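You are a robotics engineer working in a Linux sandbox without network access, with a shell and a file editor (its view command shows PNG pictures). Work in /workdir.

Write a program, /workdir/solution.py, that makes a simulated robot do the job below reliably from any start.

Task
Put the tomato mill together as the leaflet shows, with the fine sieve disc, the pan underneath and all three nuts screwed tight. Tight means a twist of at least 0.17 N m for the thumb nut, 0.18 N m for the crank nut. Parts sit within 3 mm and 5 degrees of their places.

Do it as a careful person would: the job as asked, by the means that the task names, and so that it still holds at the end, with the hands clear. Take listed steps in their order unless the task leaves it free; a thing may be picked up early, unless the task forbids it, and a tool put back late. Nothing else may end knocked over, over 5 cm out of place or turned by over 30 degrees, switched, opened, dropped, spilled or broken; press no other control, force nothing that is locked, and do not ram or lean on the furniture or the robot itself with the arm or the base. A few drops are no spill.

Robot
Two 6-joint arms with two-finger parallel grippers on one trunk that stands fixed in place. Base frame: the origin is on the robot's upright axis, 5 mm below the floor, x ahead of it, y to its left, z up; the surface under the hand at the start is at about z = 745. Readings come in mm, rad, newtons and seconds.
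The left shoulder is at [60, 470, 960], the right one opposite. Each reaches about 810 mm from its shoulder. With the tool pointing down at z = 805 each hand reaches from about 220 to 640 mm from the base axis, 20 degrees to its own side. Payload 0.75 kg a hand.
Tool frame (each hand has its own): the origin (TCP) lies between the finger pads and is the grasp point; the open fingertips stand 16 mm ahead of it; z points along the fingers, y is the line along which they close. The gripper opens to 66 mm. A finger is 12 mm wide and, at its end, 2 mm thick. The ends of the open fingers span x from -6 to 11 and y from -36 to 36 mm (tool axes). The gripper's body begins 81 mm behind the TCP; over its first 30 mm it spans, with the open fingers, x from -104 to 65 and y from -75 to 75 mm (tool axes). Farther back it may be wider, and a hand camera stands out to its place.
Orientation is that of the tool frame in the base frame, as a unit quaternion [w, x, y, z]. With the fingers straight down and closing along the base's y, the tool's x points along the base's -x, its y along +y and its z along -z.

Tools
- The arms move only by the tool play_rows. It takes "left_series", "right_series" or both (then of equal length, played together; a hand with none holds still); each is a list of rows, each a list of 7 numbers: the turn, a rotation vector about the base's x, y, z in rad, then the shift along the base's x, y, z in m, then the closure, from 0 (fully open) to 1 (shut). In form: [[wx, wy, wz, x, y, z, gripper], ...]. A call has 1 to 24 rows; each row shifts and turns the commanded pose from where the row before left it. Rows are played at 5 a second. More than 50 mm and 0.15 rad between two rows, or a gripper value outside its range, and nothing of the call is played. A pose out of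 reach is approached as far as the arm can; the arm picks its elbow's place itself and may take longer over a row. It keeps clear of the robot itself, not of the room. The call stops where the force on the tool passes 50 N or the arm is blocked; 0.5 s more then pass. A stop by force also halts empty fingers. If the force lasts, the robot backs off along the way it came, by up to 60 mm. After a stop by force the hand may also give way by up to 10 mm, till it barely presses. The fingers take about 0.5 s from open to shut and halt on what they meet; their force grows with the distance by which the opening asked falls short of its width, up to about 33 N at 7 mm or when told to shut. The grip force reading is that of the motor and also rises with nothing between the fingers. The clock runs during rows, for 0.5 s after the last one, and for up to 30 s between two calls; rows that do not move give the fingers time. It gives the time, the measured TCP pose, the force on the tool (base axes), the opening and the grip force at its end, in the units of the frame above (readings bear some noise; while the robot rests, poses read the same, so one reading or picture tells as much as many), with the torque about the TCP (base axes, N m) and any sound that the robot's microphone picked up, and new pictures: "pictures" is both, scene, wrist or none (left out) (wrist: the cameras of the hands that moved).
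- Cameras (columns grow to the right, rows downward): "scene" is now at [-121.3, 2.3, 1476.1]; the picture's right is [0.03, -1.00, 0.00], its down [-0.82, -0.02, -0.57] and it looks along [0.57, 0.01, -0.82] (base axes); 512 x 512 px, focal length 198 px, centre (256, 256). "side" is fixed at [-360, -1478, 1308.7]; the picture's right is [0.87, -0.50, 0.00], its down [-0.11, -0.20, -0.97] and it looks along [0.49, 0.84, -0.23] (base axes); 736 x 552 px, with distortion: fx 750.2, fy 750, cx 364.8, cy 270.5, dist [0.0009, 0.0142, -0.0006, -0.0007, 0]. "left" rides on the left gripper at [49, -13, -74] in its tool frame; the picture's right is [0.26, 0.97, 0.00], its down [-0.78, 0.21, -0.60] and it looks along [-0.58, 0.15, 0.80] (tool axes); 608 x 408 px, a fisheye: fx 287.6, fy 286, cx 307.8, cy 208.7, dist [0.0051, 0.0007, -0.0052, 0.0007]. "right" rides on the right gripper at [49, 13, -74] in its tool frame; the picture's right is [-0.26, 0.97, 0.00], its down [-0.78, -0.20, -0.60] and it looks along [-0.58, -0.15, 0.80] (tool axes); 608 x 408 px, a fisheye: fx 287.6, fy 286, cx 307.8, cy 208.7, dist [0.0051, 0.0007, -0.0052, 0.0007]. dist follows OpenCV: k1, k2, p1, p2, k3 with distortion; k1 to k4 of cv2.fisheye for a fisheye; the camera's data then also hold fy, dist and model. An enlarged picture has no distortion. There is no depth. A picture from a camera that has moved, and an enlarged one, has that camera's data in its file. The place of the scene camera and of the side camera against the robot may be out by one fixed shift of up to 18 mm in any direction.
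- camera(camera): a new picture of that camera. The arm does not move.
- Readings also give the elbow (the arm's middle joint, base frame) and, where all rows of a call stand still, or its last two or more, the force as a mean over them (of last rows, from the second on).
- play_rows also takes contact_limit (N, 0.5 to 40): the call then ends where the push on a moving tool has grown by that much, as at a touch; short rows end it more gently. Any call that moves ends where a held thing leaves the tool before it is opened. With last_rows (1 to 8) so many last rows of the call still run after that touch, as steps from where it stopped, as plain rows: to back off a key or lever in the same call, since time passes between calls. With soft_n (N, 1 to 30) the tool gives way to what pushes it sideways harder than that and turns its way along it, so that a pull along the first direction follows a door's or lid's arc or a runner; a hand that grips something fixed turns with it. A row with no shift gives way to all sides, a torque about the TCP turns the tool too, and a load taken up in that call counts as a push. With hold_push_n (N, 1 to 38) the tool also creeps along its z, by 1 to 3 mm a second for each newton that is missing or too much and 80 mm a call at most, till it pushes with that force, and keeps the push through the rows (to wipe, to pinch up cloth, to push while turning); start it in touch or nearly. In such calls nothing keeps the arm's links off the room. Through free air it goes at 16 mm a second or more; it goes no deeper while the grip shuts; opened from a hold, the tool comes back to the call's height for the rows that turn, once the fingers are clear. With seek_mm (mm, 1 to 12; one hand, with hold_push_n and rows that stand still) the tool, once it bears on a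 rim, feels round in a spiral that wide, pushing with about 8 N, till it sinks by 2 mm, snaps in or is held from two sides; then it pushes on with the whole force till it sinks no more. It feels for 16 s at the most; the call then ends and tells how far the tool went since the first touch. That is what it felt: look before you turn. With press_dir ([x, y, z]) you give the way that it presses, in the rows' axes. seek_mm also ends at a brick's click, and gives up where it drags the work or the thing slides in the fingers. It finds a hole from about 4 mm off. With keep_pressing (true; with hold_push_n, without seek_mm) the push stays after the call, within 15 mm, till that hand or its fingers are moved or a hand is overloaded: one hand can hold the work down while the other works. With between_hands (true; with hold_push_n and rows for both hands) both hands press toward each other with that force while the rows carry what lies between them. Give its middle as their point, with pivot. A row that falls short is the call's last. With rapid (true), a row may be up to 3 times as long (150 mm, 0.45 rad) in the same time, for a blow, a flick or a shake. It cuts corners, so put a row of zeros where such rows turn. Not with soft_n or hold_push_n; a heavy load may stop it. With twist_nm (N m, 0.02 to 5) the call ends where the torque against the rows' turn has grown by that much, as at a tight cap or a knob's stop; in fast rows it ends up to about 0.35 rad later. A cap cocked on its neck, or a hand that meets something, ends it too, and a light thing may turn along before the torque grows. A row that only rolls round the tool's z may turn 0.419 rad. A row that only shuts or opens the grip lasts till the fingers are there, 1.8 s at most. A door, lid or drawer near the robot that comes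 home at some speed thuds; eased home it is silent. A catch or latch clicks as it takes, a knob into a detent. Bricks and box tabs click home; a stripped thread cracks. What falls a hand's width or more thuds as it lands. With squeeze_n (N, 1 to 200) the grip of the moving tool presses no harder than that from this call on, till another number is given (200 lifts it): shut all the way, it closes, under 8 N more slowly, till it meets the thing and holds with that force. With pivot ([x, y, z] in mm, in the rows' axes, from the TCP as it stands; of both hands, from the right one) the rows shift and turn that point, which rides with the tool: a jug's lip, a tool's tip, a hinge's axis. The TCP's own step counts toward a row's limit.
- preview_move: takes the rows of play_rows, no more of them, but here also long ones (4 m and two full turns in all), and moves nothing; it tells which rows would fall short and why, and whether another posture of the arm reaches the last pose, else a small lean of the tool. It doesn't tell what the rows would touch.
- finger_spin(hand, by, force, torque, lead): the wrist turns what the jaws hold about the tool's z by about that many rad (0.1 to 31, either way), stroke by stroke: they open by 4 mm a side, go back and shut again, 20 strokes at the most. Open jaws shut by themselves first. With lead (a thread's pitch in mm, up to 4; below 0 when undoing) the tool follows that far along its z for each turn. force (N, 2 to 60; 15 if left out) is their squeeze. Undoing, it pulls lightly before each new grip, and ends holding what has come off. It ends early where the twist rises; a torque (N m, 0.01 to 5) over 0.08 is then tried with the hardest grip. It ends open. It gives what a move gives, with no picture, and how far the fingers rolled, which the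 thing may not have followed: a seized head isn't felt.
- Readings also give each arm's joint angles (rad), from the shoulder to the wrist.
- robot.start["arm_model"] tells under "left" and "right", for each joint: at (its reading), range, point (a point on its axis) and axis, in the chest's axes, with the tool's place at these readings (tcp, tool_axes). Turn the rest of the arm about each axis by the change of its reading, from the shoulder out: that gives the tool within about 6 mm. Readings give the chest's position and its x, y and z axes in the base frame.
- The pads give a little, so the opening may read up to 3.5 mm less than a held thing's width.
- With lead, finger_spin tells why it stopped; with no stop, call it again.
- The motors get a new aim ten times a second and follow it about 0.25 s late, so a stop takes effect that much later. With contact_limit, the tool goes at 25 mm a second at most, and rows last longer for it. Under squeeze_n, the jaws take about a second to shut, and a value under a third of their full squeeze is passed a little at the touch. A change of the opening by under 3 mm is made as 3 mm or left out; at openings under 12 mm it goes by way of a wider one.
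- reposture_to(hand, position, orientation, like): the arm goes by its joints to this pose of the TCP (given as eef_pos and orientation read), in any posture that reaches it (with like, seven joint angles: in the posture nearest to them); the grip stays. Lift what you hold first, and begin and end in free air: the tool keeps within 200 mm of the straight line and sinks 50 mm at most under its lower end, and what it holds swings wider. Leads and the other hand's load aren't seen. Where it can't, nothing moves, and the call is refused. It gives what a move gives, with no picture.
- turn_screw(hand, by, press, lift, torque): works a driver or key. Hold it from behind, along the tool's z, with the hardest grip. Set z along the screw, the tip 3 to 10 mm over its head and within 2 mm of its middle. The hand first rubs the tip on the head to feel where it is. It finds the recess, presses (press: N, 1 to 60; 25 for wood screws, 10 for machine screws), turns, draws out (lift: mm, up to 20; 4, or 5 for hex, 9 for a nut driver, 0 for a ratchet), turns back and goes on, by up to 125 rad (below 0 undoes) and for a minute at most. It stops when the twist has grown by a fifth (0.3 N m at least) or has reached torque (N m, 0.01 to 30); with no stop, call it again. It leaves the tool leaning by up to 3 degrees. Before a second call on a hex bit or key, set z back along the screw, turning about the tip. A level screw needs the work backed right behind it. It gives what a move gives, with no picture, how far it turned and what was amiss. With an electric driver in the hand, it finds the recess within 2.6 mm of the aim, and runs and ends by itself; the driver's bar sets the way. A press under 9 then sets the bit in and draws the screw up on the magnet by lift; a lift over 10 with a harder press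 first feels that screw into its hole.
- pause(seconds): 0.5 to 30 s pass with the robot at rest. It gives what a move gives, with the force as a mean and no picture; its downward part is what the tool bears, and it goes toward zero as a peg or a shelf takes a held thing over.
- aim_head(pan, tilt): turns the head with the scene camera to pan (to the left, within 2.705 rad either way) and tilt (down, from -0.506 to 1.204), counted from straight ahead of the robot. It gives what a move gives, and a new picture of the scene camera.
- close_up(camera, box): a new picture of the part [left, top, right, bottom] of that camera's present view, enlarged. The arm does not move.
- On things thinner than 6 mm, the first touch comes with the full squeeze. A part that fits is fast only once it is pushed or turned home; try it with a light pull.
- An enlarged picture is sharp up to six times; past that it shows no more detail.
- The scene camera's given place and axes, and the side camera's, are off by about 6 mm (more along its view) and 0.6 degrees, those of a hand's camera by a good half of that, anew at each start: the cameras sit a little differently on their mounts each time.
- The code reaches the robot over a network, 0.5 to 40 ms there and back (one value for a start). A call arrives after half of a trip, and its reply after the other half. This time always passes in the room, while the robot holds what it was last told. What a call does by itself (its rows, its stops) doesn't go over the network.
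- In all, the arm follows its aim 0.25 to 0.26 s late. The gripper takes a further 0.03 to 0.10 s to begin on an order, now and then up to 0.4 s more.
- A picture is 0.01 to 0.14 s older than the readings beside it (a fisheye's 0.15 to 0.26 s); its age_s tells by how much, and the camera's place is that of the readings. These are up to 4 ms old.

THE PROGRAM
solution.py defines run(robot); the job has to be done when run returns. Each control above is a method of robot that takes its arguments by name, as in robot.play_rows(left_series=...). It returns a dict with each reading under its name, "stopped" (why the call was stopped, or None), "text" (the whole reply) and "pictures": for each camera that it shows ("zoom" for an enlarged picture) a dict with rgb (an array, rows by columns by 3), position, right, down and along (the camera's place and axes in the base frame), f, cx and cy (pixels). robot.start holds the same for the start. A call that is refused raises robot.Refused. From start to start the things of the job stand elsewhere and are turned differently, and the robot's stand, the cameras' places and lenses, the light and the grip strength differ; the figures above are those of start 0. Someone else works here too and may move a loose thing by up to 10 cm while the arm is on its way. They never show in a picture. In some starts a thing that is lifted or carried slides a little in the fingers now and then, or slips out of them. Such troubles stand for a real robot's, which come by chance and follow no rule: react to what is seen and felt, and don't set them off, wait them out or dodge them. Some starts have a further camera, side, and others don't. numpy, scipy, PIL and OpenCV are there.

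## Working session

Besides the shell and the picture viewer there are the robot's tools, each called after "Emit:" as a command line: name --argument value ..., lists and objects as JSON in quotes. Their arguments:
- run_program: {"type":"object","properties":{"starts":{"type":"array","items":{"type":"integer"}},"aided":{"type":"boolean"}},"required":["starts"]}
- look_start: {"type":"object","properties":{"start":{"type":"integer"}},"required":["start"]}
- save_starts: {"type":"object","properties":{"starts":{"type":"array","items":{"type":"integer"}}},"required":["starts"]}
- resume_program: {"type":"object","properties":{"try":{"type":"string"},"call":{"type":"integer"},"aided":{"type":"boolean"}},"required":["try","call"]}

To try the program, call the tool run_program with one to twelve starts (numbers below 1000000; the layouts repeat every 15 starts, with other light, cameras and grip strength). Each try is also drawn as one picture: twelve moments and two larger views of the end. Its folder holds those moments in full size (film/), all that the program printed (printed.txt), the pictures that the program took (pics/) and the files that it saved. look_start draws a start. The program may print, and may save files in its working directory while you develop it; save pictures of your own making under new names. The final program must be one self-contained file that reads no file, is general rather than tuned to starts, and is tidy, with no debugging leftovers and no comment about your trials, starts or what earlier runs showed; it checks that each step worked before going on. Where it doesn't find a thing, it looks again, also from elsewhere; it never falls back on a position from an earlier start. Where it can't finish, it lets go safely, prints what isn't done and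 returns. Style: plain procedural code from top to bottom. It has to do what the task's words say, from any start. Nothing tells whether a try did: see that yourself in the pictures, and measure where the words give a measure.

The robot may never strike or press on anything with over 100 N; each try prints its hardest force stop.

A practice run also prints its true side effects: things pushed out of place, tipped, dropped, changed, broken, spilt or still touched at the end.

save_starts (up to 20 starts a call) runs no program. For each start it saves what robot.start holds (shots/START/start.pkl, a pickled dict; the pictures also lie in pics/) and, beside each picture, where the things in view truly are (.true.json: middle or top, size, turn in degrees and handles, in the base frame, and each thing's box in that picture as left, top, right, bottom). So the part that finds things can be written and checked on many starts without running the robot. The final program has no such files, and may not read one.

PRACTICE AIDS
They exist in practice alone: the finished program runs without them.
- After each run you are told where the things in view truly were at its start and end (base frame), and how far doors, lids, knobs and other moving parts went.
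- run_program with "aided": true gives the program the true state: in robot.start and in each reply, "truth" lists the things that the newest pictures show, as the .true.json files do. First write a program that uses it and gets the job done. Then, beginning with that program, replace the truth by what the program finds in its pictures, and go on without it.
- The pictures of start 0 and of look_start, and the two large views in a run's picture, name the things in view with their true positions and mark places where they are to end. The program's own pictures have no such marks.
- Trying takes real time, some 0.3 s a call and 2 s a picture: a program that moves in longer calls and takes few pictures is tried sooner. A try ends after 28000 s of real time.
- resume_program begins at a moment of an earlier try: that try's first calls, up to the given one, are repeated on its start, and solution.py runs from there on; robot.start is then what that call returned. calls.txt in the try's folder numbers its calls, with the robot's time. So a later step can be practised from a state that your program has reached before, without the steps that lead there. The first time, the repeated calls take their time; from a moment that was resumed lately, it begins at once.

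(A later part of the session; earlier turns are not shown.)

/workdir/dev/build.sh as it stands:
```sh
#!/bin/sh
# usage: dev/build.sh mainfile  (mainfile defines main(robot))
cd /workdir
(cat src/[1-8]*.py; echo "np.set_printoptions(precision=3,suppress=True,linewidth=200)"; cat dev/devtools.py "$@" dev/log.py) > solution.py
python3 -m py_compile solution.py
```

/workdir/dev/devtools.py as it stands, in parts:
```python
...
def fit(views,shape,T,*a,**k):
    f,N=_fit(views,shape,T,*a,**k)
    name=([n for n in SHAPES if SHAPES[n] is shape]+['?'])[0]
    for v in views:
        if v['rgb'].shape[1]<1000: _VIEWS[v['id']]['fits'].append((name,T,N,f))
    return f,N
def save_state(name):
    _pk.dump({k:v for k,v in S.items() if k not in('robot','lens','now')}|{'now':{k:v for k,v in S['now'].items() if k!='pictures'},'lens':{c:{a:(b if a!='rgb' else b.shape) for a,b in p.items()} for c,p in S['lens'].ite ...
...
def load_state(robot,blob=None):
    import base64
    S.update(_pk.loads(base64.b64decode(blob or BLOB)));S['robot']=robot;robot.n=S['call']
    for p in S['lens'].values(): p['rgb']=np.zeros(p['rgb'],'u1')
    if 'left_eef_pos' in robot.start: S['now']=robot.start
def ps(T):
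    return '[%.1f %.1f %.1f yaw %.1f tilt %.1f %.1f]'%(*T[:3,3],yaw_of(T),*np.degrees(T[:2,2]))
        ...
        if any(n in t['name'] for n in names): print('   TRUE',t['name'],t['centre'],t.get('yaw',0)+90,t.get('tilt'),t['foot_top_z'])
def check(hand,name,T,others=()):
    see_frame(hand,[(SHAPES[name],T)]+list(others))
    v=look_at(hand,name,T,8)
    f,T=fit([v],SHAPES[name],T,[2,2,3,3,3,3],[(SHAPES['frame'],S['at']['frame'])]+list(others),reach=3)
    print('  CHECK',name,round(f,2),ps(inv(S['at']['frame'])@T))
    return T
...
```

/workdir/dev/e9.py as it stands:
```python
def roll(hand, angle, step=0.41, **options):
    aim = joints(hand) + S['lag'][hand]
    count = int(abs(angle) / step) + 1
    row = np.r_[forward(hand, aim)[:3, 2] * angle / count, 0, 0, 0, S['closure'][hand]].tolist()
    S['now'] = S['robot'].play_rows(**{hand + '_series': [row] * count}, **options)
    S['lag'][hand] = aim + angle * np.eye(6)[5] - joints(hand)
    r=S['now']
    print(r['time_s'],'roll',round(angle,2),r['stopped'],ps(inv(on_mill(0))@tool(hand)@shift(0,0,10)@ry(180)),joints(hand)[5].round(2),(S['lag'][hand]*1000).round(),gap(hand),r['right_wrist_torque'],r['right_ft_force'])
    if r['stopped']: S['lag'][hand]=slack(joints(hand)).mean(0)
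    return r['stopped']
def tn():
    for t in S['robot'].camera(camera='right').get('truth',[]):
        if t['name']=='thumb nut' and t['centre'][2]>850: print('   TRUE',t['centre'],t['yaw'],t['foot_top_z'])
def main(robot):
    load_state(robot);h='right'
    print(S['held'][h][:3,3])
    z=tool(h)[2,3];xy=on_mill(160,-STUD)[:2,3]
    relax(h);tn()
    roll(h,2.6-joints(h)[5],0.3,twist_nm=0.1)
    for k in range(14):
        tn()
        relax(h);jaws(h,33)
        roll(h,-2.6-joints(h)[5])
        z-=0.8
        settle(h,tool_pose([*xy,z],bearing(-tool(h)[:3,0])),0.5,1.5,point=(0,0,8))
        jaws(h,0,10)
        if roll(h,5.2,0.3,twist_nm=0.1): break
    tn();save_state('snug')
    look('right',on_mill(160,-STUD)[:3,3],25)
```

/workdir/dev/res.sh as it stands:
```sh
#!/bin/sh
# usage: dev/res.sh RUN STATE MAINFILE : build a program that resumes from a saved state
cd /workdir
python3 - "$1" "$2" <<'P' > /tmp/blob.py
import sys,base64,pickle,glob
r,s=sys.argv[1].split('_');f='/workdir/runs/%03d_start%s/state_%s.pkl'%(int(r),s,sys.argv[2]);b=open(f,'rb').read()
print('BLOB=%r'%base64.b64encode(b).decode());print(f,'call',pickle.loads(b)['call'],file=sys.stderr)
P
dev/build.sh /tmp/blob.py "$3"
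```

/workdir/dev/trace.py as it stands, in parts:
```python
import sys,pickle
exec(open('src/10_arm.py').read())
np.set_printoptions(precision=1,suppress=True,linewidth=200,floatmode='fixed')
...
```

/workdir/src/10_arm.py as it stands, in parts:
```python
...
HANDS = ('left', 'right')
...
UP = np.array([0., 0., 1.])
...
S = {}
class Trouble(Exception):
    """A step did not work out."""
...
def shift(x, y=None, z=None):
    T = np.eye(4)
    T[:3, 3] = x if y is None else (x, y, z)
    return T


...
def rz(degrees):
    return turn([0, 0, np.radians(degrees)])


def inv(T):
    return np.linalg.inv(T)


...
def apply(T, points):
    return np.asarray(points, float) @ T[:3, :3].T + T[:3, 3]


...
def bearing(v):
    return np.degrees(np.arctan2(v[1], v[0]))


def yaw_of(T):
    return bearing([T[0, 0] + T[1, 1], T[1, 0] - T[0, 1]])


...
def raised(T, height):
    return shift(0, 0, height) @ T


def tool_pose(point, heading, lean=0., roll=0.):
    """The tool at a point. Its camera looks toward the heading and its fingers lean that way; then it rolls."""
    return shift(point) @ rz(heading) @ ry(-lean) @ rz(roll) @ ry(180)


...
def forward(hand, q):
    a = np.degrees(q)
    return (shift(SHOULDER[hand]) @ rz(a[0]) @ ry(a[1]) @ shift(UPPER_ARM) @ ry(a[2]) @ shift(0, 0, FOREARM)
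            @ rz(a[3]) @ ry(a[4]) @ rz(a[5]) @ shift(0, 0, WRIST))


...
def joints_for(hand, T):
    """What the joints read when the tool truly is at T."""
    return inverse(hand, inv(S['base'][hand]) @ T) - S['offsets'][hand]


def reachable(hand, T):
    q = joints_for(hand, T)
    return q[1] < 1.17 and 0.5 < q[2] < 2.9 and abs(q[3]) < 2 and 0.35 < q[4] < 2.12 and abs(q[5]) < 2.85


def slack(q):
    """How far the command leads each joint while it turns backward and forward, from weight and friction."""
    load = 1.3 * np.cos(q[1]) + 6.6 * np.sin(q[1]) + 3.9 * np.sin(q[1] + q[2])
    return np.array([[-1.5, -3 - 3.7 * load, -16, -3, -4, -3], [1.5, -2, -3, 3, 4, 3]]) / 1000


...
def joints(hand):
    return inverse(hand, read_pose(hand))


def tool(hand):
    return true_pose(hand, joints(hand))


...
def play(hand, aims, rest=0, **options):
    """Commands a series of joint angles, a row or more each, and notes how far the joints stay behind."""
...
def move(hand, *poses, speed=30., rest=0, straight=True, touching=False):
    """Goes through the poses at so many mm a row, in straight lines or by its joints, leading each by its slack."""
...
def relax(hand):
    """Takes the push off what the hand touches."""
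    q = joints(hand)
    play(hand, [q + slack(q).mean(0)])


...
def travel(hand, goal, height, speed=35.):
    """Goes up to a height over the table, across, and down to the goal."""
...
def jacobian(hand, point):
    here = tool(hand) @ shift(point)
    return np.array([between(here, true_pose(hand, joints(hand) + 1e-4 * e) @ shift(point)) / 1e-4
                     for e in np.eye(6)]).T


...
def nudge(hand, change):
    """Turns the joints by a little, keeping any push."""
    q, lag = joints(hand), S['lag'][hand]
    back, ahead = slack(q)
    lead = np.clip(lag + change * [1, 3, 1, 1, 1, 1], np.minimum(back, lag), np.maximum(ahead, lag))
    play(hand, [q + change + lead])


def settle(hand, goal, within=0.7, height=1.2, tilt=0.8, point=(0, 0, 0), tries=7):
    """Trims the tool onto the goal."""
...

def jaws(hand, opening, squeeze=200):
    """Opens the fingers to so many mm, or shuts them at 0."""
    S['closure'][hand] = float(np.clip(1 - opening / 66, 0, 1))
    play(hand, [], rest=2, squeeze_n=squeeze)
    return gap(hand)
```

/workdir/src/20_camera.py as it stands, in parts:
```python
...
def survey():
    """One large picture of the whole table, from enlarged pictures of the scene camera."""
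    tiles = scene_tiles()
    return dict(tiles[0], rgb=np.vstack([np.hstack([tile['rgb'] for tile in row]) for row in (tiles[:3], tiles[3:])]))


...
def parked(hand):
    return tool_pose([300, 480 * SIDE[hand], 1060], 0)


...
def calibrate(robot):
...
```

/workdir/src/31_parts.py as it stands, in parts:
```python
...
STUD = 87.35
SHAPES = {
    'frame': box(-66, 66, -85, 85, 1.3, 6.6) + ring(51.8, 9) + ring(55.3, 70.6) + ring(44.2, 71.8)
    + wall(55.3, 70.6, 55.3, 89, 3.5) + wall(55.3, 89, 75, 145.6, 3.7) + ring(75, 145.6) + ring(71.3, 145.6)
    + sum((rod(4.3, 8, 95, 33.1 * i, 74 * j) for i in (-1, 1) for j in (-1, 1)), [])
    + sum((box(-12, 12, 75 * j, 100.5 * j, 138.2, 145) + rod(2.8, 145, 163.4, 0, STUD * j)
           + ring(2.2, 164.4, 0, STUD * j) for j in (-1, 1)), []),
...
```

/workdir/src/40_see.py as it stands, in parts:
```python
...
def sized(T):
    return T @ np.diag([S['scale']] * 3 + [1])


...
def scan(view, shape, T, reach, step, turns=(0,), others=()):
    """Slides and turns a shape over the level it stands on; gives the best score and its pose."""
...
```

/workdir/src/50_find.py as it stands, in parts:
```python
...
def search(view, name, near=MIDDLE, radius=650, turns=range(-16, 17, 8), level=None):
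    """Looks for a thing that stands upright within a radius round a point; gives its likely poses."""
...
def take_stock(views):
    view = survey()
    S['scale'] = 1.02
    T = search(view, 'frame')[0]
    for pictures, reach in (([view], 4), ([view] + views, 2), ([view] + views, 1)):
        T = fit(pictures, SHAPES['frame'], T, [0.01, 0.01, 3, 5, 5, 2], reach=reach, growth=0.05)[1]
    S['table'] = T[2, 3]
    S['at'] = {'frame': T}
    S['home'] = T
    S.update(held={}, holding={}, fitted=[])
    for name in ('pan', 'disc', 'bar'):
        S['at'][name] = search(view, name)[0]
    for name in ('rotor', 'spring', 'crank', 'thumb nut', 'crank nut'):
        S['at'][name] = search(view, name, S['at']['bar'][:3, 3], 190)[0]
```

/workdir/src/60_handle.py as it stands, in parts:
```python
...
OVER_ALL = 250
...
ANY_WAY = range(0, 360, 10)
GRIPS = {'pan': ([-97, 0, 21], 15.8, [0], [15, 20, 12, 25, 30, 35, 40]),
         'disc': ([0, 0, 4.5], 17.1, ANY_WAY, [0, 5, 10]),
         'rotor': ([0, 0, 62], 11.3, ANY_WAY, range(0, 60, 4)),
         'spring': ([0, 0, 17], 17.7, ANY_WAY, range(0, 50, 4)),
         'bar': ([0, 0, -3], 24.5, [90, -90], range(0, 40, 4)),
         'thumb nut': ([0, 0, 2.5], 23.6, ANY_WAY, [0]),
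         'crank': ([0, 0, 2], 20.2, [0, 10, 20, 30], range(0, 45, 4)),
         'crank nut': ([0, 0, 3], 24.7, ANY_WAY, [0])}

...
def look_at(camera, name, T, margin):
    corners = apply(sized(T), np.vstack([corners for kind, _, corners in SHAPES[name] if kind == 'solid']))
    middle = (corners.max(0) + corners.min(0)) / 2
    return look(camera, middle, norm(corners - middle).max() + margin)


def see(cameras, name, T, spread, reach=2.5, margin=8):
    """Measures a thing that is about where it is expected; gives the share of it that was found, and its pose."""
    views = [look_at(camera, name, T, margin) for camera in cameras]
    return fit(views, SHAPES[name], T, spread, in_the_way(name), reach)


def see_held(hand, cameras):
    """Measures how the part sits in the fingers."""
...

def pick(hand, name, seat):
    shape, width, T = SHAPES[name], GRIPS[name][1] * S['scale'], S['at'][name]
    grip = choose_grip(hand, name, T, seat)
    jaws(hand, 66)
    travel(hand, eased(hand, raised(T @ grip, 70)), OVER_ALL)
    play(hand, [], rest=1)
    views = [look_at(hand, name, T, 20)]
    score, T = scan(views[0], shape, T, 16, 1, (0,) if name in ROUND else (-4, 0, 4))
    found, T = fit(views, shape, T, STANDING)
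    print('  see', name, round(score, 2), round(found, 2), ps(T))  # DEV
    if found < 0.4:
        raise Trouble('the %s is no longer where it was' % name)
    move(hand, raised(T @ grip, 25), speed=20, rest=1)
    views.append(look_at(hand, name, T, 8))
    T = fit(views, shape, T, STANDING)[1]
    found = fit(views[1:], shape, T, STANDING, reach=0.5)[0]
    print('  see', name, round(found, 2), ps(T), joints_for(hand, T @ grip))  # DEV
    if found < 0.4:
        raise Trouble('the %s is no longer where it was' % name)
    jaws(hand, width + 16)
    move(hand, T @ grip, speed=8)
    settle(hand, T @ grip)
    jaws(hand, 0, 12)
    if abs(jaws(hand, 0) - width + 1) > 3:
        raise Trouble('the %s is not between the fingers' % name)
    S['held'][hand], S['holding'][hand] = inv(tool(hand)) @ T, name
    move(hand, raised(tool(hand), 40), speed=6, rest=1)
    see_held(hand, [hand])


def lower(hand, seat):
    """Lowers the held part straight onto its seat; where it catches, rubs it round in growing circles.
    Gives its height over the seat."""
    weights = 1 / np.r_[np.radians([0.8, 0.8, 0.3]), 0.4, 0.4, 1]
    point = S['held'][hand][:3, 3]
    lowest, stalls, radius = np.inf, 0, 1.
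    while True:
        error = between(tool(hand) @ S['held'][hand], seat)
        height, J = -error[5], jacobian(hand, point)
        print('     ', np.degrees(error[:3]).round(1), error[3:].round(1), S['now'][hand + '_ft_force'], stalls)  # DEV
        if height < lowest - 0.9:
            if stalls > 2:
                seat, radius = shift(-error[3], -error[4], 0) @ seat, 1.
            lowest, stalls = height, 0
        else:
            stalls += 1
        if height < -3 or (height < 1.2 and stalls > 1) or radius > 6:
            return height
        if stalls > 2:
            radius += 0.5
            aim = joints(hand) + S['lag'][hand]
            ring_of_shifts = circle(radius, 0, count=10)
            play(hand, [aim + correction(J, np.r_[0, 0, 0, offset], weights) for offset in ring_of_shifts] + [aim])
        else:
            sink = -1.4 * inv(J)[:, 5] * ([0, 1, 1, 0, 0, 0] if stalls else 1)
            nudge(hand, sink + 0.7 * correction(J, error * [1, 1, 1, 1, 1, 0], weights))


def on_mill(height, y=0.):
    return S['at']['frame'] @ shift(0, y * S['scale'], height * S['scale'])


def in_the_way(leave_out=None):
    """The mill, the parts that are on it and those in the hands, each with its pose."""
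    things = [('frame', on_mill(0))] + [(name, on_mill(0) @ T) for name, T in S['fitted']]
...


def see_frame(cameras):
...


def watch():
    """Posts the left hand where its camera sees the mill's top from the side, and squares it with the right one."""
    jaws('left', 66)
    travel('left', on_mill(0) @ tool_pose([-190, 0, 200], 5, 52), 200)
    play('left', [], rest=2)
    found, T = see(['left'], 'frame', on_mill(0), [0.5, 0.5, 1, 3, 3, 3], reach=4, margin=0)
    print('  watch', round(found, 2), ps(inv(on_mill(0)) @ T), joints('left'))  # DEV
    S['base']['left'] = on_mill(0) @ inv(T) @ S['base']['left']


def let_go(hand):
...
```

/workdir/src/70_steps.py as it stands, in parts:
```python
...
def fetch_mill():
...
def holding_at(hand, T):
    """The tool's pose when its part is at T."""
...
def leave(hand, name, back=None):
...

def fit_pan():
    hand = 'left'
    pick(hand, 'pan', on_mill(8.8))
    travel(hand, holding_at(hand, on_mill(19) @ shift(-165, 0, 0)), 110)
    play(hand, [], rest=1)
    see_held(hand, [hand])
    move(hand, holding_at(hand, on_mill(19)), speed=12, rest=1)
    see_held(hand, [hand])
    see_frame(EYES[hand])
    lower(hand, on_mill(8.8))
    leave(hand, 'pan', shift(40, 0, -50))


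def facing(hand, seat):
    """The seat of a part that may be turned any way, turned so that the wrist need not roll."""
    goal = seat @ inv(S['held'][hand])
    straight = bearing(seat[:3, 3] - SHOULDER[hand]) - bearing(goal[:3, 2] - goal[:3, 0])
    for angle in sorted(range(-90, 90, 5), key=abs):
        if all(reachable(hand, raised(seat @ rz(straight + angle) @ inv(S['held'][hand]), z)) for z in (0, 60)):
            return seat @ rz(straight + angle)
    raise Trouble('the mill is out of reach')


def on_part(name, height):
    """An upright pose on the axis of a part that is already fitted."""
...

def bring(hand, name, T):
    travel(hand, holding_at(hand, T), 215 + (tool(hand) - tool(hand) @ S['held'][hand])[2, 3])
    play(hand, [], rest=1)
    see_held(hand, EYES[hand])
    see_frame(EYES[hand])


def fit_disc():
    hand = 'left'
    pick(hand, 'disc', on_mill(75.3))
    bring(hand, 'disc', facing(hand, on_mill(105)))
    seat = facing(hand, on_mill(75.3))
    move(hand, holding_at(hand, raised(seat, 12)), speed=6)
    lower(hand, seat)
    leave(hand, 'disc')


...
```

Emit:
resume_program --try "018_start0" --call 391 --aided true

```text
start 0: the program ran to its end; ended at 585 s after 99 calls; force stops 0; side effects: mill nut1 is still touched; picture: runs/020_start0/film.png
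truly, at the start (base frame, mm): mill frame middle [499.0, 21.0, 828.0], turned -89.0 degrees; catch pan middle [554.0, 367.0, 778.0], turned -89.0 degrees; fine sieve disc middle [475.0, 216.0, 765.0], turned -89.0 degrees; paddle rotor middle [616.0, -200.0, 809.0], turned -99.0 degrees; coil spring middle [619.0, -335.0, 771.0], turned -99.0 degrees; cross bar middle [510.0, -236.0, 768.0], turned -99.0 degrees; crank middle [578.0, -290.0, 774.0], turned -99.0 degrees; thumb nut middle [460.0, -156.0, 761.0], turned -99.0 degrees; thumb nut middle [449.0, -222.0, 761.0], turned -99.0 degrees; crank nut middle [438.0, -292.0, 763.0], turned -99.0 degrees; crank board middle [542.0, -241.0, 758.0], turned -99.0 degrees
truly, at the end (base frame, mm): mill frame middle [275.0, -37.0, 828.0], turned 177.0 degrees; catch pan middle [277.0, -2.0, 776.0], turned 176.0 degrees; fine sieve disc middle [276.0, -37.0, 829.0], turned -135.0 degrees; paddle rotor middle [276.0, -37.0, 875.0], turned -58.0 degrees; coil spring middle [276.0, -36.0, 874.0], turned -50.0 degrees; cross bar middle [275.0, -37.0, 895.0], turned 178.0 degrees; crank middle [578.0, -290.0, 774.0], turned -99.0 degrees; thumb nut middle [460.0, -156.0, 761.0], turned -99.0 degrees; thumb nut middle [188.0, -33.0, 906.0], turned -170.0 degrees; crank nut middle [438.0, -292.0, 763.0], turned -99.0 degrees; pan board middle [541.0, 292.0, 750.0], turned -89.0 degrees; coarse sieve disc middle [610.0, 218.0, 766.0], turned -89.0 degrees; crank board middle [542.0, -241.0, 758.0], turned -99.0 degrees
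-82.0 [904.0, 917.0]
476.7 roll -5.2 None [-0.2 -88.2 166.7 yaw -46.8 tilt -0.7 0.2] -2.59 [ -2. -18.  -7.   3.  -1.  -8.] 33.0 [-0.11, -0.05, 0.01] [1.3, 4.5, 0.1]
487.3 roll 5.2 None [0.5 -88.7 165.2 yaw 15.9 tilt -0.6 0.2] 2.59 [ -0. -16.  -9.  -2.   4.  11.] 23.2 [0.25, -0.07, 0.05] [-2.0, -0.9, 0.7]
   TRUE [191.0, -35.0, 910.0] -18.0 [903.0, 916.0]
492.2 roll -5.2 None [-0.1 -88.5 165.5 yaw -47.2 tilt -0.5 -0.1] -2.58 [ -2. -16.  -9.   5.   2. -16.] 33.3 [0.16, -0.14, -0.04] [-0.5, -0.2, -1.9]
505.3 roll 5.2 None [0.8 -89.2 164.9 yaw 15.6 tilt -0.8 -0.1] 2.6 [ -4. -17.  -5.   0.  -1.   2.] 23.0 [-0.15, 0.22, 0.01] [0.4, 0.5, -0.1]
   TRUE [191.0, -37.0, 909.0] 48.0 [902.0, 916.0]
510.2 roll -5.2 None [0.3 -90.1 164.8 yaw -46.9 tilt -0.7 -0.2] -2.58 [ -3. -16. -10.   2.   2. -15.] 33.0 [0.04, -0.08, -0.01] [-0.3, 0.6, -1.1]
520.1 roll 5.2 None [-2.4 -92.9 164.4 yaw 16.9 tilt 0.2 0.3] 2.58 [-13. -14. -12.  -5.  12.  11.] 20.7 [0.07, -0.1, 0.08] [-1.6, 2.0, 0.3]
   TRUE [189.0, -39.0, 908.0] 136.0 [902.0, 915.0]
525.1 roll -5.19 None [-3.8 -92.8 164.7 yaw -46.8 tilt 0.4 0.1] -2.59 [ -2. -18.  -6.   3.   2. -17.] 32.8 [-0.25, 0.09, 0.0] [2.6, 8.0, 0.5]
536.2 roll 5.2 None [0.3 -90.3 162.6 yaw 15.7 tilt -0.3 0.2] 2.6 [ -8. -17.  -8.  -5.   4.   5.] 23.0 [0.01, 0.03, 0.07] [0.6, 4.7, 0.4]
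   TRUE [190.0, -35.0, 908.0] -110.0 [901.0, 914.0]
542.0 roll -5.2 None [0.4 -91.0 162.4 yaw -46.8 tilt -0.5 0.2] -2.59 [ -2. -18.  -7.   2.  -5. -12.] 33.0 [-0.01, -0.1, 0.05] [0.4, -1.4, -1.0]
552.3 roll 5.2 None [-0.4 -90.6 163.4 yaw 15.7 tilt -0.2 0.1] 2.6 [-10. -17. -14.  -2.   2.   3.] 23.2 [-0.15, 0.19, -0.02] [-0.5, 0.8, -0.5]
   TRUE [189.0, -35.0, 907.0] -46.0 [900.0, 914.0]
558.1 roll -5.2 None [-0.0 -90.1 163.4 yaw -46.9 tilt -0.4 -0.1] -2.59 [ -0. -17.  -9.   4.  -2. -14.] 33.3 [-0.17, 0.16, 0.0] [1.3, 3.1, -0.1]
568.0 roll 5.2 None [-1.4 -92.5 160.4 yaw 16.1 tilt 0.3 0.4] 2.59 [-12. -16.  -9.  -7.   7.   3.] 22.7 [0.12, -0.04, 0.02] [-1.6, -0.8, 0.2]
   TRUE [189.0, -36.0, 906.0] 30.0 [899.0, 913.0]
573.6 roll -5.19 None [-2.6 -92.6 160.4 yaw -46.8 tilt 0.5 0.3] -2.59 [ -1. -17.  -9.   1.   5. -11.] 32.5 [-0.2, 0.01, -0.01] [2.3, 8.0, 0.5]
584.7 roll 5.2 stopped in row 14 (right hand): the torque grew by the amount asked; the commanded pose is now the measured one [-0.0 -96.0 160.9 yaw 107.4 tilt -0.3 0.6] 1.01 [ -15.  -16.   -9.   -7.   -4. 1591.] 22.1 [0.25, 0.05, -0.11] [-1.7, -4.6, 0.0]
   TRUE [188.0, -33.0, 906.0] -170.0 [899.0, 912.0]
real 180 cpu 1
```

```bash
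cd /workdir && head -7 runs/020_start0/printed.txt; python3 - <<'E'
s=open('dev/e9.py').read()
s=s[:s.index('def main')]+'''def main(robot):
    load_state(robot);h='right'
    T=tool(h)@S['held'].pop(h);T=shift(*T[:2,3],on_mill(153.2)[2,3])
    relax(h);jaws(h,40)
    for a in (-2.5,2.5,0):
        roll(h,a-joints(h)[5])
        f,N=see([h],'thumb nut',T,[.1,.1,.1,3,3,1.5],3);print(f,ps(N))
    settle(h,tool_pose(N[:3,3]+10.5*UP,bearing(-tool(h)[:3,0])),0.4,1.5,point=(0,0,4))
    jaws(h,0,10);jaws(h,0);relax(h)
    def st(d):
        aim=joints(h)+S['lag'][h];play(h,[aim+d*np.eye(6)[5]],rest=0)
        print('  %.0f lag %.0f tq %.2f'%(joints(h)[5]*1000,S['lag'][h][5]*1000,S['now']['right_wrist_torque'][2]),end='')
        return S['now']['right_wrist_torque'][2]
    for k in range(50):
        if st(0.02)>0.4: break
    print();tn();relax(h);save_state('tight')
    for k in range(30): st(-0.02)
    print();tn()
'''
open('dev/e9.py','w').write(s)
E
dev/res.sh 20_0 snug dev/e9.py
```

```text
[-0.642 -0.338 17.864]
   TRUE [192.0, -34.0, 913.0] -56.0 [906.0, 919.0]
440.0 roll 2.63 None [-1.2 -88.2 168.3 yaw 16.7 tilt 1.0 -1.2] 2.59 [ -1. -16. -10.  -1.   7.   8.] 22.1 [-0.29, 0.16, 0.02] [3.5, 8.9, 4.4]
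   TRUE [192.0, -34.0, 912.0] 152.0 [905.0, 919.0]
444.9 roll -5.19 None [-2.4 -89.2 168.6 yaw -46.1 tilt 1.2 -1.3] -2.59 [ -3. -16.  -9.   0.   4.  -9.] 33.0 [0.2, -0.15, 0.06] [0.2, -0.6, -1.3]
452.7 roll 5.2 None [-0.4 -88.0 166.3 yaw 16.7 tilt -0.4 0.1] 2.58 [ -2.  -8. -10.  -0.  -3.  10.] 23.0 [-0.22, 0.05, 0.02] [-1.1, -2.6, -0.6]
   TRUE [192.0, -34.0, 911.0] -145.0 [905.0, 918.0]/workdir/runs/020_start0/state_snug.pkl call 489
```

Emit:
resume_program --try "020_start0" --call 489 --aided true

```text
start 0: the program ran to its end; ended at 632 s after 54 calls; force stops 0; side effects: mill bar is still touched; mill nut1 is still touched; picture: runs/021_start0/film.png
truly, at the start (base frame, mm): mill frame middle [499.0, 21.0, 828.0], turned -89.0 degrees; catch pan middle [554.0, 367.0, 778.0], turned -89.0 degrees; fine sieve disc middle [475.0, 216.0, 765.0], turned -89.0 degrees; paddle rotor middle [616.0, -200.0, 809.0], turned -99.0 degrees; coil spring middle [619.0, -335.0, 771.0], turned -99.0 degrees; cross bar middle [510.0, -236.0, 768.0], turned -99.0 degrees; crank middle [578.0, -290.0, 774.0], turned -99.0 degrees; thumb nut middle [460.0, -156.0, 761.0], turned -99.0 degrees; thumb nut middle [449.0, -222.0, 761.0], turned -99.0 degrees; crank nut middle [438.0, -292.0, 763.0], turned -99.0 degrees; crank board middle [542.0, -241.0, 758.0], turned -99.0 degrees
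truly, at the end (base frame, mm): mill frame middle [276.0, -37.0, 828.0], turned 177.0 degrees; catch pan middle [277.0, -2.0, 776.0], turned 176.0 degrees; fine sieve disc middle [276.0, -37.0, 829.0], turned -135.0 degrees; paddle rotor middle [276.0, -37.0, 875.0], turned -57.0 degrees; coil spring middle [276.0, -36.0, 874.0], turned -50.0 degrees; cross bar middle [276.0, -37.0, 895.0], turned 178.0 degrees; crank middle [578.0, -290.0, 774.0], turned -99.0 degrees; thumb nut middle [460.0, -156.0, 761.0], turned -99.0 degrees; thumb nut middle [188.0, -33.0, 906.0], turned -141.0 degrees; crank nut middle [438.0, -292.0, 763.0], turned -99.0 degrees; pan board middle [541.0, 292.0, 750.0], turned -89.0 degrees; coarse sieve disc middle [610.0, 218.0, 766.0], turned -89.0 degrees; crank board middle [542.0, -241.0, 758.0], turned -99.0 degrees
589.4 roll -3.51 None [-1.3 -94.9 160.0 yaw -51.4 tilt 0.1 0.4] -2.51 [  1. -17. -12.   2.  11.   6.] 40.0 [-0.12, -0.08, 0.03] [1.6, 6.0, 0.9]
0.9557066911475351 [187.8 -31.2 898.1 yaw 0.0 tilt -0.0 0.0]
592.6 roll 5.01 None [0.4 -95.3 160.0 yaw 22.3 tilt -0.2 0.9] 2.49 [  4. -16. -14.  -5.   6.  21.] 40.0 [-0.03, -0.02, 0.02] [-0.6, 0.3, -0.4]
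0.9755994705323816 [188.2 -32.2 898.2 yaw 0.0 tilt 0.0 -0.0]
594.6 roll -2.49 None [0.5 -94.4 160.5 yaw 163.7 tilt -0.4 0.5] 0.02 [  3. -17.  -9.   2.   0.  -0.] 40.0 [-0.23, 0.09, -0.04] [0.6, 1.9, 0.9]
0.6420781697270611 [184.6 -35.0 900.3 yaw -0.0 tilt 0.0 -0.0]
  26 lag 20 tq 0.15  26 lag 40 tq 0.32  28 lag 57 tq 0.44
   TRUE [188.0, -33.0, 906.0] -170.0 [899.0, 912.0]
  28 lag -20 tq -0.21  21 lag -32 tq -0.34  13 lag -45 tq -0.41  -31 lag -20 tq -0.22  -57 lag -14 tq -0.18  -79 lag -13 tq -0.12  -96 lag -16 tq -0.13  -119 lag -13 tq -0.17  -134 lag -17 tq -0.22  -157 lag -15 tq -0.21  -173 lag -19 tq -0.23  -197 lag -15 tq -0.21  -218 lag -14 tq -0.15  -239 lag -13 tq -0.12  -260 lag -11 tq -0.10  -282 lag -10 tq -0.11  -308 lag -4 tq -0.08  -320 lag -11 tq -0.10  -344 lag -8 tq -0.09  -362 lag -9 tq -0.11  -384 lag -8 tq -0.08  -408 lag -4 tq -0.10  -422 lag -9 tq -0.11  -448 lag -4 tq -0.11  -465 lag -7 tq -0.11  -485 lag -7 tq -0.09  -509 lag -3 tq -0.08  -526 lag -6 tq -0.06  -546 lag -6 tq -0.09  -572 lag -0 tq -0.09
   TRUE [188.0, -33.0, 906.0] -141.0 [899.0, 912.0]
real 96 cpu 1
```

```bash
cd /workdir
python3 - <<'E'
s=open('src/10_arm.py').read()
a=s.index('def jaws')
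s=s[:a]+'''def roll(hand, angle, step=0.41, **options):
    """Rolls the wrist alone, to an angle; tells whether it got there."""
    aim = joints(hand) + S['lag'][hand]
    count = int(abs(angle - aim[5]) / step) + 1
    row = np.r_[forward(hand, aim)[:3, 2] * (angle - aim[5]) / count, 0, 0, 0, S['closure'][hand]].tolist()
    S['now'] = S['robot'].play_rows(**{hand + '_series': [row] * count}, **options)
    S['lag'][hand] = slack(aim).mean(0) if S['now']['stopped'] else np.r_[aim[:5], angle] - joints(hand)
    return not S['now']['stopped']


'''+s[a:]
open('src/10_arm.py','w').write(s)

s=open('src/60_handle.py').read()
s=s.replace("'thumb nut': ([0, 0, 2.5], 23.6, ANY_WAY, [0])","'thumb nut': ([0, 0, 2.5], 23.6, ANY_WAY, range(0, 45, 4))").replace("'crank nut': ([0, 0, 3], 24.7, ANY_WAY, [0])","'crank nut': ([0, 0, 3], 24.7, ANY_WAY, range(0, 45, 4))").replace("[0, 10, 20, 30], range(0, 45, 4)","[-10, 0, 10], range(0, 40, 4)")
s=s.replace("tool_pose([-190, 0, 200], 5, 52), 200)","tool_pose([-190, 0, 240], 5, 61), OVER_ALL)")
s=s.replace("""    move(hand, raised(tool(hand), 40), speed=6, rest=1)
    see_held(hand, [hand])
""","""    move(hand, raised(tool(hand), 30), speed=6, rest=1)
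    see_held(hand, [hand])
""")
s=s.replace("def pick(hand, name, seat):\n    shape, width, T = SHAPES[name], GRIPS[name][1] * S['scale'], S['at'][name]","def pick(hand, name, T, seat):\n    shape, width = SHAPES[name], GRIPS[name][1] * S['scale']")
s=s.replace("""        print('     ', np.degrees(error[:3]).round(1), error[3:].round(1), S['now'][hand + '_ft_force'], stalls)  # DEV""","""        trace(np.degrees(error[:3]).round(1), error[3:].round(1), S['now'][hand + '_ft_force'], stalls)  # DEV""")
s=s.replace("""radius > 6:
""","""radius > 6:
            print('  lowered', round(height, 1), error[3:5].round(1), stalls)  # DEV
""")
s=s.replace("""            radius += 0.5
""","""            radius += 0.5
            if stalls == 3: print('  rub at', round(height, 1))  # DEV
""")
open('src/60_handle.py','w').write(s)

s=open('src/70_steps.py').read()
a=s.index('def fit_pan');b=s.index('def facing');c=s.index('def fit_disc')
s=s[:a]+s[b:c]+'''def fit_pan(hand, seat):
    travel(hand, holding_at(hand, seat() @ shift(-165, 0, 10)), 110)
    play(hand, [], rest=1)
    see_held(hand, [hand])
    move(hand, holding_at(hand, raised(seat(), 10)), speed=12, rest=1)
    see_held(hand, [hand])
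    see_frame([hand])
    lower(hand, seat())
    leave(hand, 'pan', shift(40, 0, -50))


def fit_disc(hand, seat):
    bring(hand, facing(hand, raised(seat(), 30)))
    move(hand, holding_at(hand, facing(hand, raised(seat(), 14))), speed=6)
    lower(hand, facing(hand, seat()))
    leave(hand, 'disc')


def fit_rotor(hand, seat):
    bring(hand, facing(hand, raised(seat(), 46)))
    move(hand, holding_at(hand, facing(hand, raised(seat(), 26))), speed=6)
    lower(hand, facing(hand, seat()))
    leave(hand, 'rotor')


def fit_spring(hand, seat):
    bring(hand, facing(hand, raised(seat(), 92)))
    move(hand, holding_at(hand, facing(hand, raised(seat(), 78))), speed=6)
    lower(hand, facing(hand, seat()))
    leave(hand, 'spring')


def fit_bar(hand, seat):
    bring(hand, raised(seat(), 60))
    move(hand, holding_at(hand, raised(seat(), 42)), speed=6, rest=1)
    lower(hand, seat())
    leave(hand, 'bar')


def see_tip(T):
    found, T = see(HANDS, 'tip', T, [0.01, 0.01, 0.01, 2, 2, 1], reach=1.5)
    print('  tip', round(found, 2), ps(inv(on_mill(0)) @ T))  # DEV
    return T


def fit_crank(hand, seat):
    bring(hand, raised(seat(), 55))
    found, rotor = see(HANDS, 'rotor', on_part('rotor', 0), [0.5, 0.5, 5, 1, 1, 0.3])
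    print('  rotor', round(found, 2), ps(inv(on_mill(0)) @ rotor))  # DEV
    tip = see_tip(shift(apply(sized(rotor), 100 * UP)) @ rz(yaw_of(rotor)))
    move(hand, holding_at(hand, raised(tip, 9)), speed=6, rest=1)
    see_held(hand, HANDS)
    lower(hand, raised(tip, -22 * S['scale']))
    leave(hand, 'crank')


def see_nut(hand, name, T):
    view = look_at(hand, name, T, 10)
    seen = scan(view, SHAPES[name], T, 6, 0.5)[1]
    views = [view, look_at('left', name, T, 10)]
    found, T = fit(views, SHAPES[name], seen, [0.1, 0.1, 0.1, 3, 3, 1], in_the_way(name), 1.5)
    print('  nut', round(found, 2), ps(inv(on_mill(0)) @ T))  # DEV
    if found < 0.5:
        raise Trouble('the %s is not on its thread' % name)
    return T


def grip_nut(hand, name, T):
    """Rolls the open hand back round a nut and grips it lightly. Sightings from opposite sides give its middle."""
    relax(hand)
    jaws(hand, 42)
    middles = []
    for angle in (np.pi - 2.8, -2.8):
        roll(hand, angle)
        T = see_nut(hand, name, T)
        middles.append(T[:3, 3])
    T = shift(np.mean(middles, 0))
    settle(hand, tool_pose(T[:3, 3] + 19 * UP, bearing(-tool(hand)[:3, 0])), 0.4, 1.2, point=(0, 0, 10))
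    jaws(hand, 0, 10)
    return T


def tighten(hand):
    """Twists with the hardest grip till the wrist reads the torque, friction allowed for."""
    jaws(hand, 0)
    start = joints(hand)[5]
    while joints(hand)[5] < start + 0.15:
        play(hand, [joints(hand) + S['lag'][hand] + [0, 0, 0, 0, 0, 0.01]])
        if S['now'][hand + '_wrist_torque'][2] > 0.36:
            print('  tight', S['now'][hand + '_wrist_torque'], joints(hand)[5] - start)  # DEV
            return True
    return False


def fit_nut(hand, seat):
    name = S['holding'][hand]
    bring(hand, facing(hand, raised(seat(), 35)))
    tip = facing(hand, see_tip(seat()))
    move(hand, holding_at(hand, raised(tip, 9)), speed=6, rest=1)
    see_held(hand, HANDS)
    lower(hand, raised(tip, -3.6))
    T = let_go(hand)
    move(hand, tool_pose(T[:3, 3] + 19 * UP, bearing(-tool(hand)[:3, 0])), speed=8)
    if name == 'crank nut':
        block_crank()
    save_state('set%d' % len(S['fitted']))  # DEV
    for _ in range(16):
        T = grip_nut(hand, name, T)
        nudge(hand, -inv(jacobian(hand, (0, 0, 0)))[:, 5] * [0, 1, 1, 0, 0, 0])
        if roll(hand, 2.8, 0.3, twist_nm=0.1):
            T = raised(T, -0.9)
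        elif tighten(hand):
            break
    S['held'][hand] = inv(tool(hand)) @ T
    leave(hand, name)


def block_crank():
    """Puts the left hand's fingertips in the way of the crank's knob."""
    stop = on_mill(0) @ tool_pose(np.array([-66, 15, 184]) * S['scale'], 0, 66, 180)
    jaws('left', 0)
    move('left', stop @ shift(0, 0, -150), straight=False)
    move('left', stop, speed=15)
    settle('left', stop, 2, 2, 2)


STEPS = (('pan', 'left', fit_pan, lambda: on_mill(8.8)),
         ('disc', 'left', fit_disc, lambda: on_mill(75.3)),
         ('rotor', 'right', fit_rotor, lambda: on_part('disc', 3.6)),
         ('spring', 'right', fit_spring, lambda: raised(on_part('rotor', 75), -41 * S['scale'])),
         ('bar', 'right', fit_bar, lambda: on_mill(145.7)),
         ('thumb nut', 'right', fit_nut, lambda: on_mill(164.4, -STUD)),
         ('thumb nut', 'right', fit_nut, lambda: on_mill(164.4, STUD)),
         ('crank', 'right', fit_crank, lambda: on_part('rotor', 78)),
         ('crank nut', 'right', fit_nut, lambda: on_part('crank', 22)))


def fit_part(name, hand, place, seat):
    for attempt in range(4):
        try:
            if not S['loose'][name]:
                travel(hand, parked(hand), OVER_ALL)
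                S['loose'][name] = search(survey(), name)
            pick(hand, name, S['loose'][name].pop(0), seat())
            return place(hand, seat)
        except Trouble as trouble:
            print('TROUBLE', trouble, S['robot'].n, ps(tool(hand)))
            S['loose'][name] = []
            S['held'].pop(hand, None)
            jaws(hand, 40)
    raise Trouble('the %s is not fitted' % name)


'''
s=s.replace("def bring(hand, name, T)","def bring(hand, T)")
open('src/70_steps.py','w').write(s)
s=open('src/50_find.py').read()
a=s.index("    for name in ('pan', 'disc', 'bar')")
s=s[:a]+'''    S['loose'] = {name: search(view, name)[:1] for name in ('pan', 'disc', 'bar')}
    for name in ('rotor', 'spring', 'crank', 'thumb nut', 'crank nut'):
        S['loose'][name] = search(view, name, S['loose']['bar'][0][:3, 3], 190)[:2]


'''
open('src/50_find.py','w').write(s)
s=open('dev/devtools.py').read()
s=s[:s.index('def check')]+'''def trace(*a):
    print(S['robot'].n,*a,file=open('trace.txt','a'))
_print=print
def print(*a,**k):
    if 'file' in k: return _print(*a,**k)
    _print(S['robot'].n if 'robot' in S else '',*a,file=open('trace.txt','a'),**k)
    _print(S['robot'].n if 'robot' in S else '',*a,file=open('out.txt','a'),**k)
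    if not (a and str(a[0]).startswith('  ')): _print(*a,**k)
'''
open('dev/devtools.py','w').write(s)
E
cat > dev/full.py <<'E'
def main(robot):
    if 'BLOB' in globals(): load_state(robot);views=[]
    else: views=calibrate(robot);save_state('calib')
    if 'loose' not in S:
        take_stock(views);fetch_mill();save_state('0')
    for k in range(len(S['fitted']),globals().get('LAST',9)):
        if k==2: watch()
        fit_part(*STEPS[k]);save_state(str(k+1))
    move('left',tool('left')@shift(0,0,-100))
    for h in HANDS[::-1]: travel(h,parked(h),OVER_ALL)
E
dev/build.sh dev/full.py; cat > /tmp/a.py <<'E'
exec(open('/workdir/dev/off.py').read())
V=views('18_0',load=False)
for T in (on_mill(0)@tool_pose([-190, 0, 240], 5, 61), on_mill(0) @ tool_pose(np.array([-66, 15, 184]), 0, 66, 180)@shift(0,0,-150),on_mill(0) @ tool_pose(np.array([-66, 15, 184]), 0, 66, 180)): print(joints_for('left',T),reachable('left',T))
E
python3 /tmp/a.py
```

```text
[-0.58 -0.1   2.32 -1.41  0.84  1.98] True
[-0.46 -0.02  2.27 -1.42  1.04 -1.04] True
[-0.81  0.32  2.04 -1.76  0.78 -0.88] True
```

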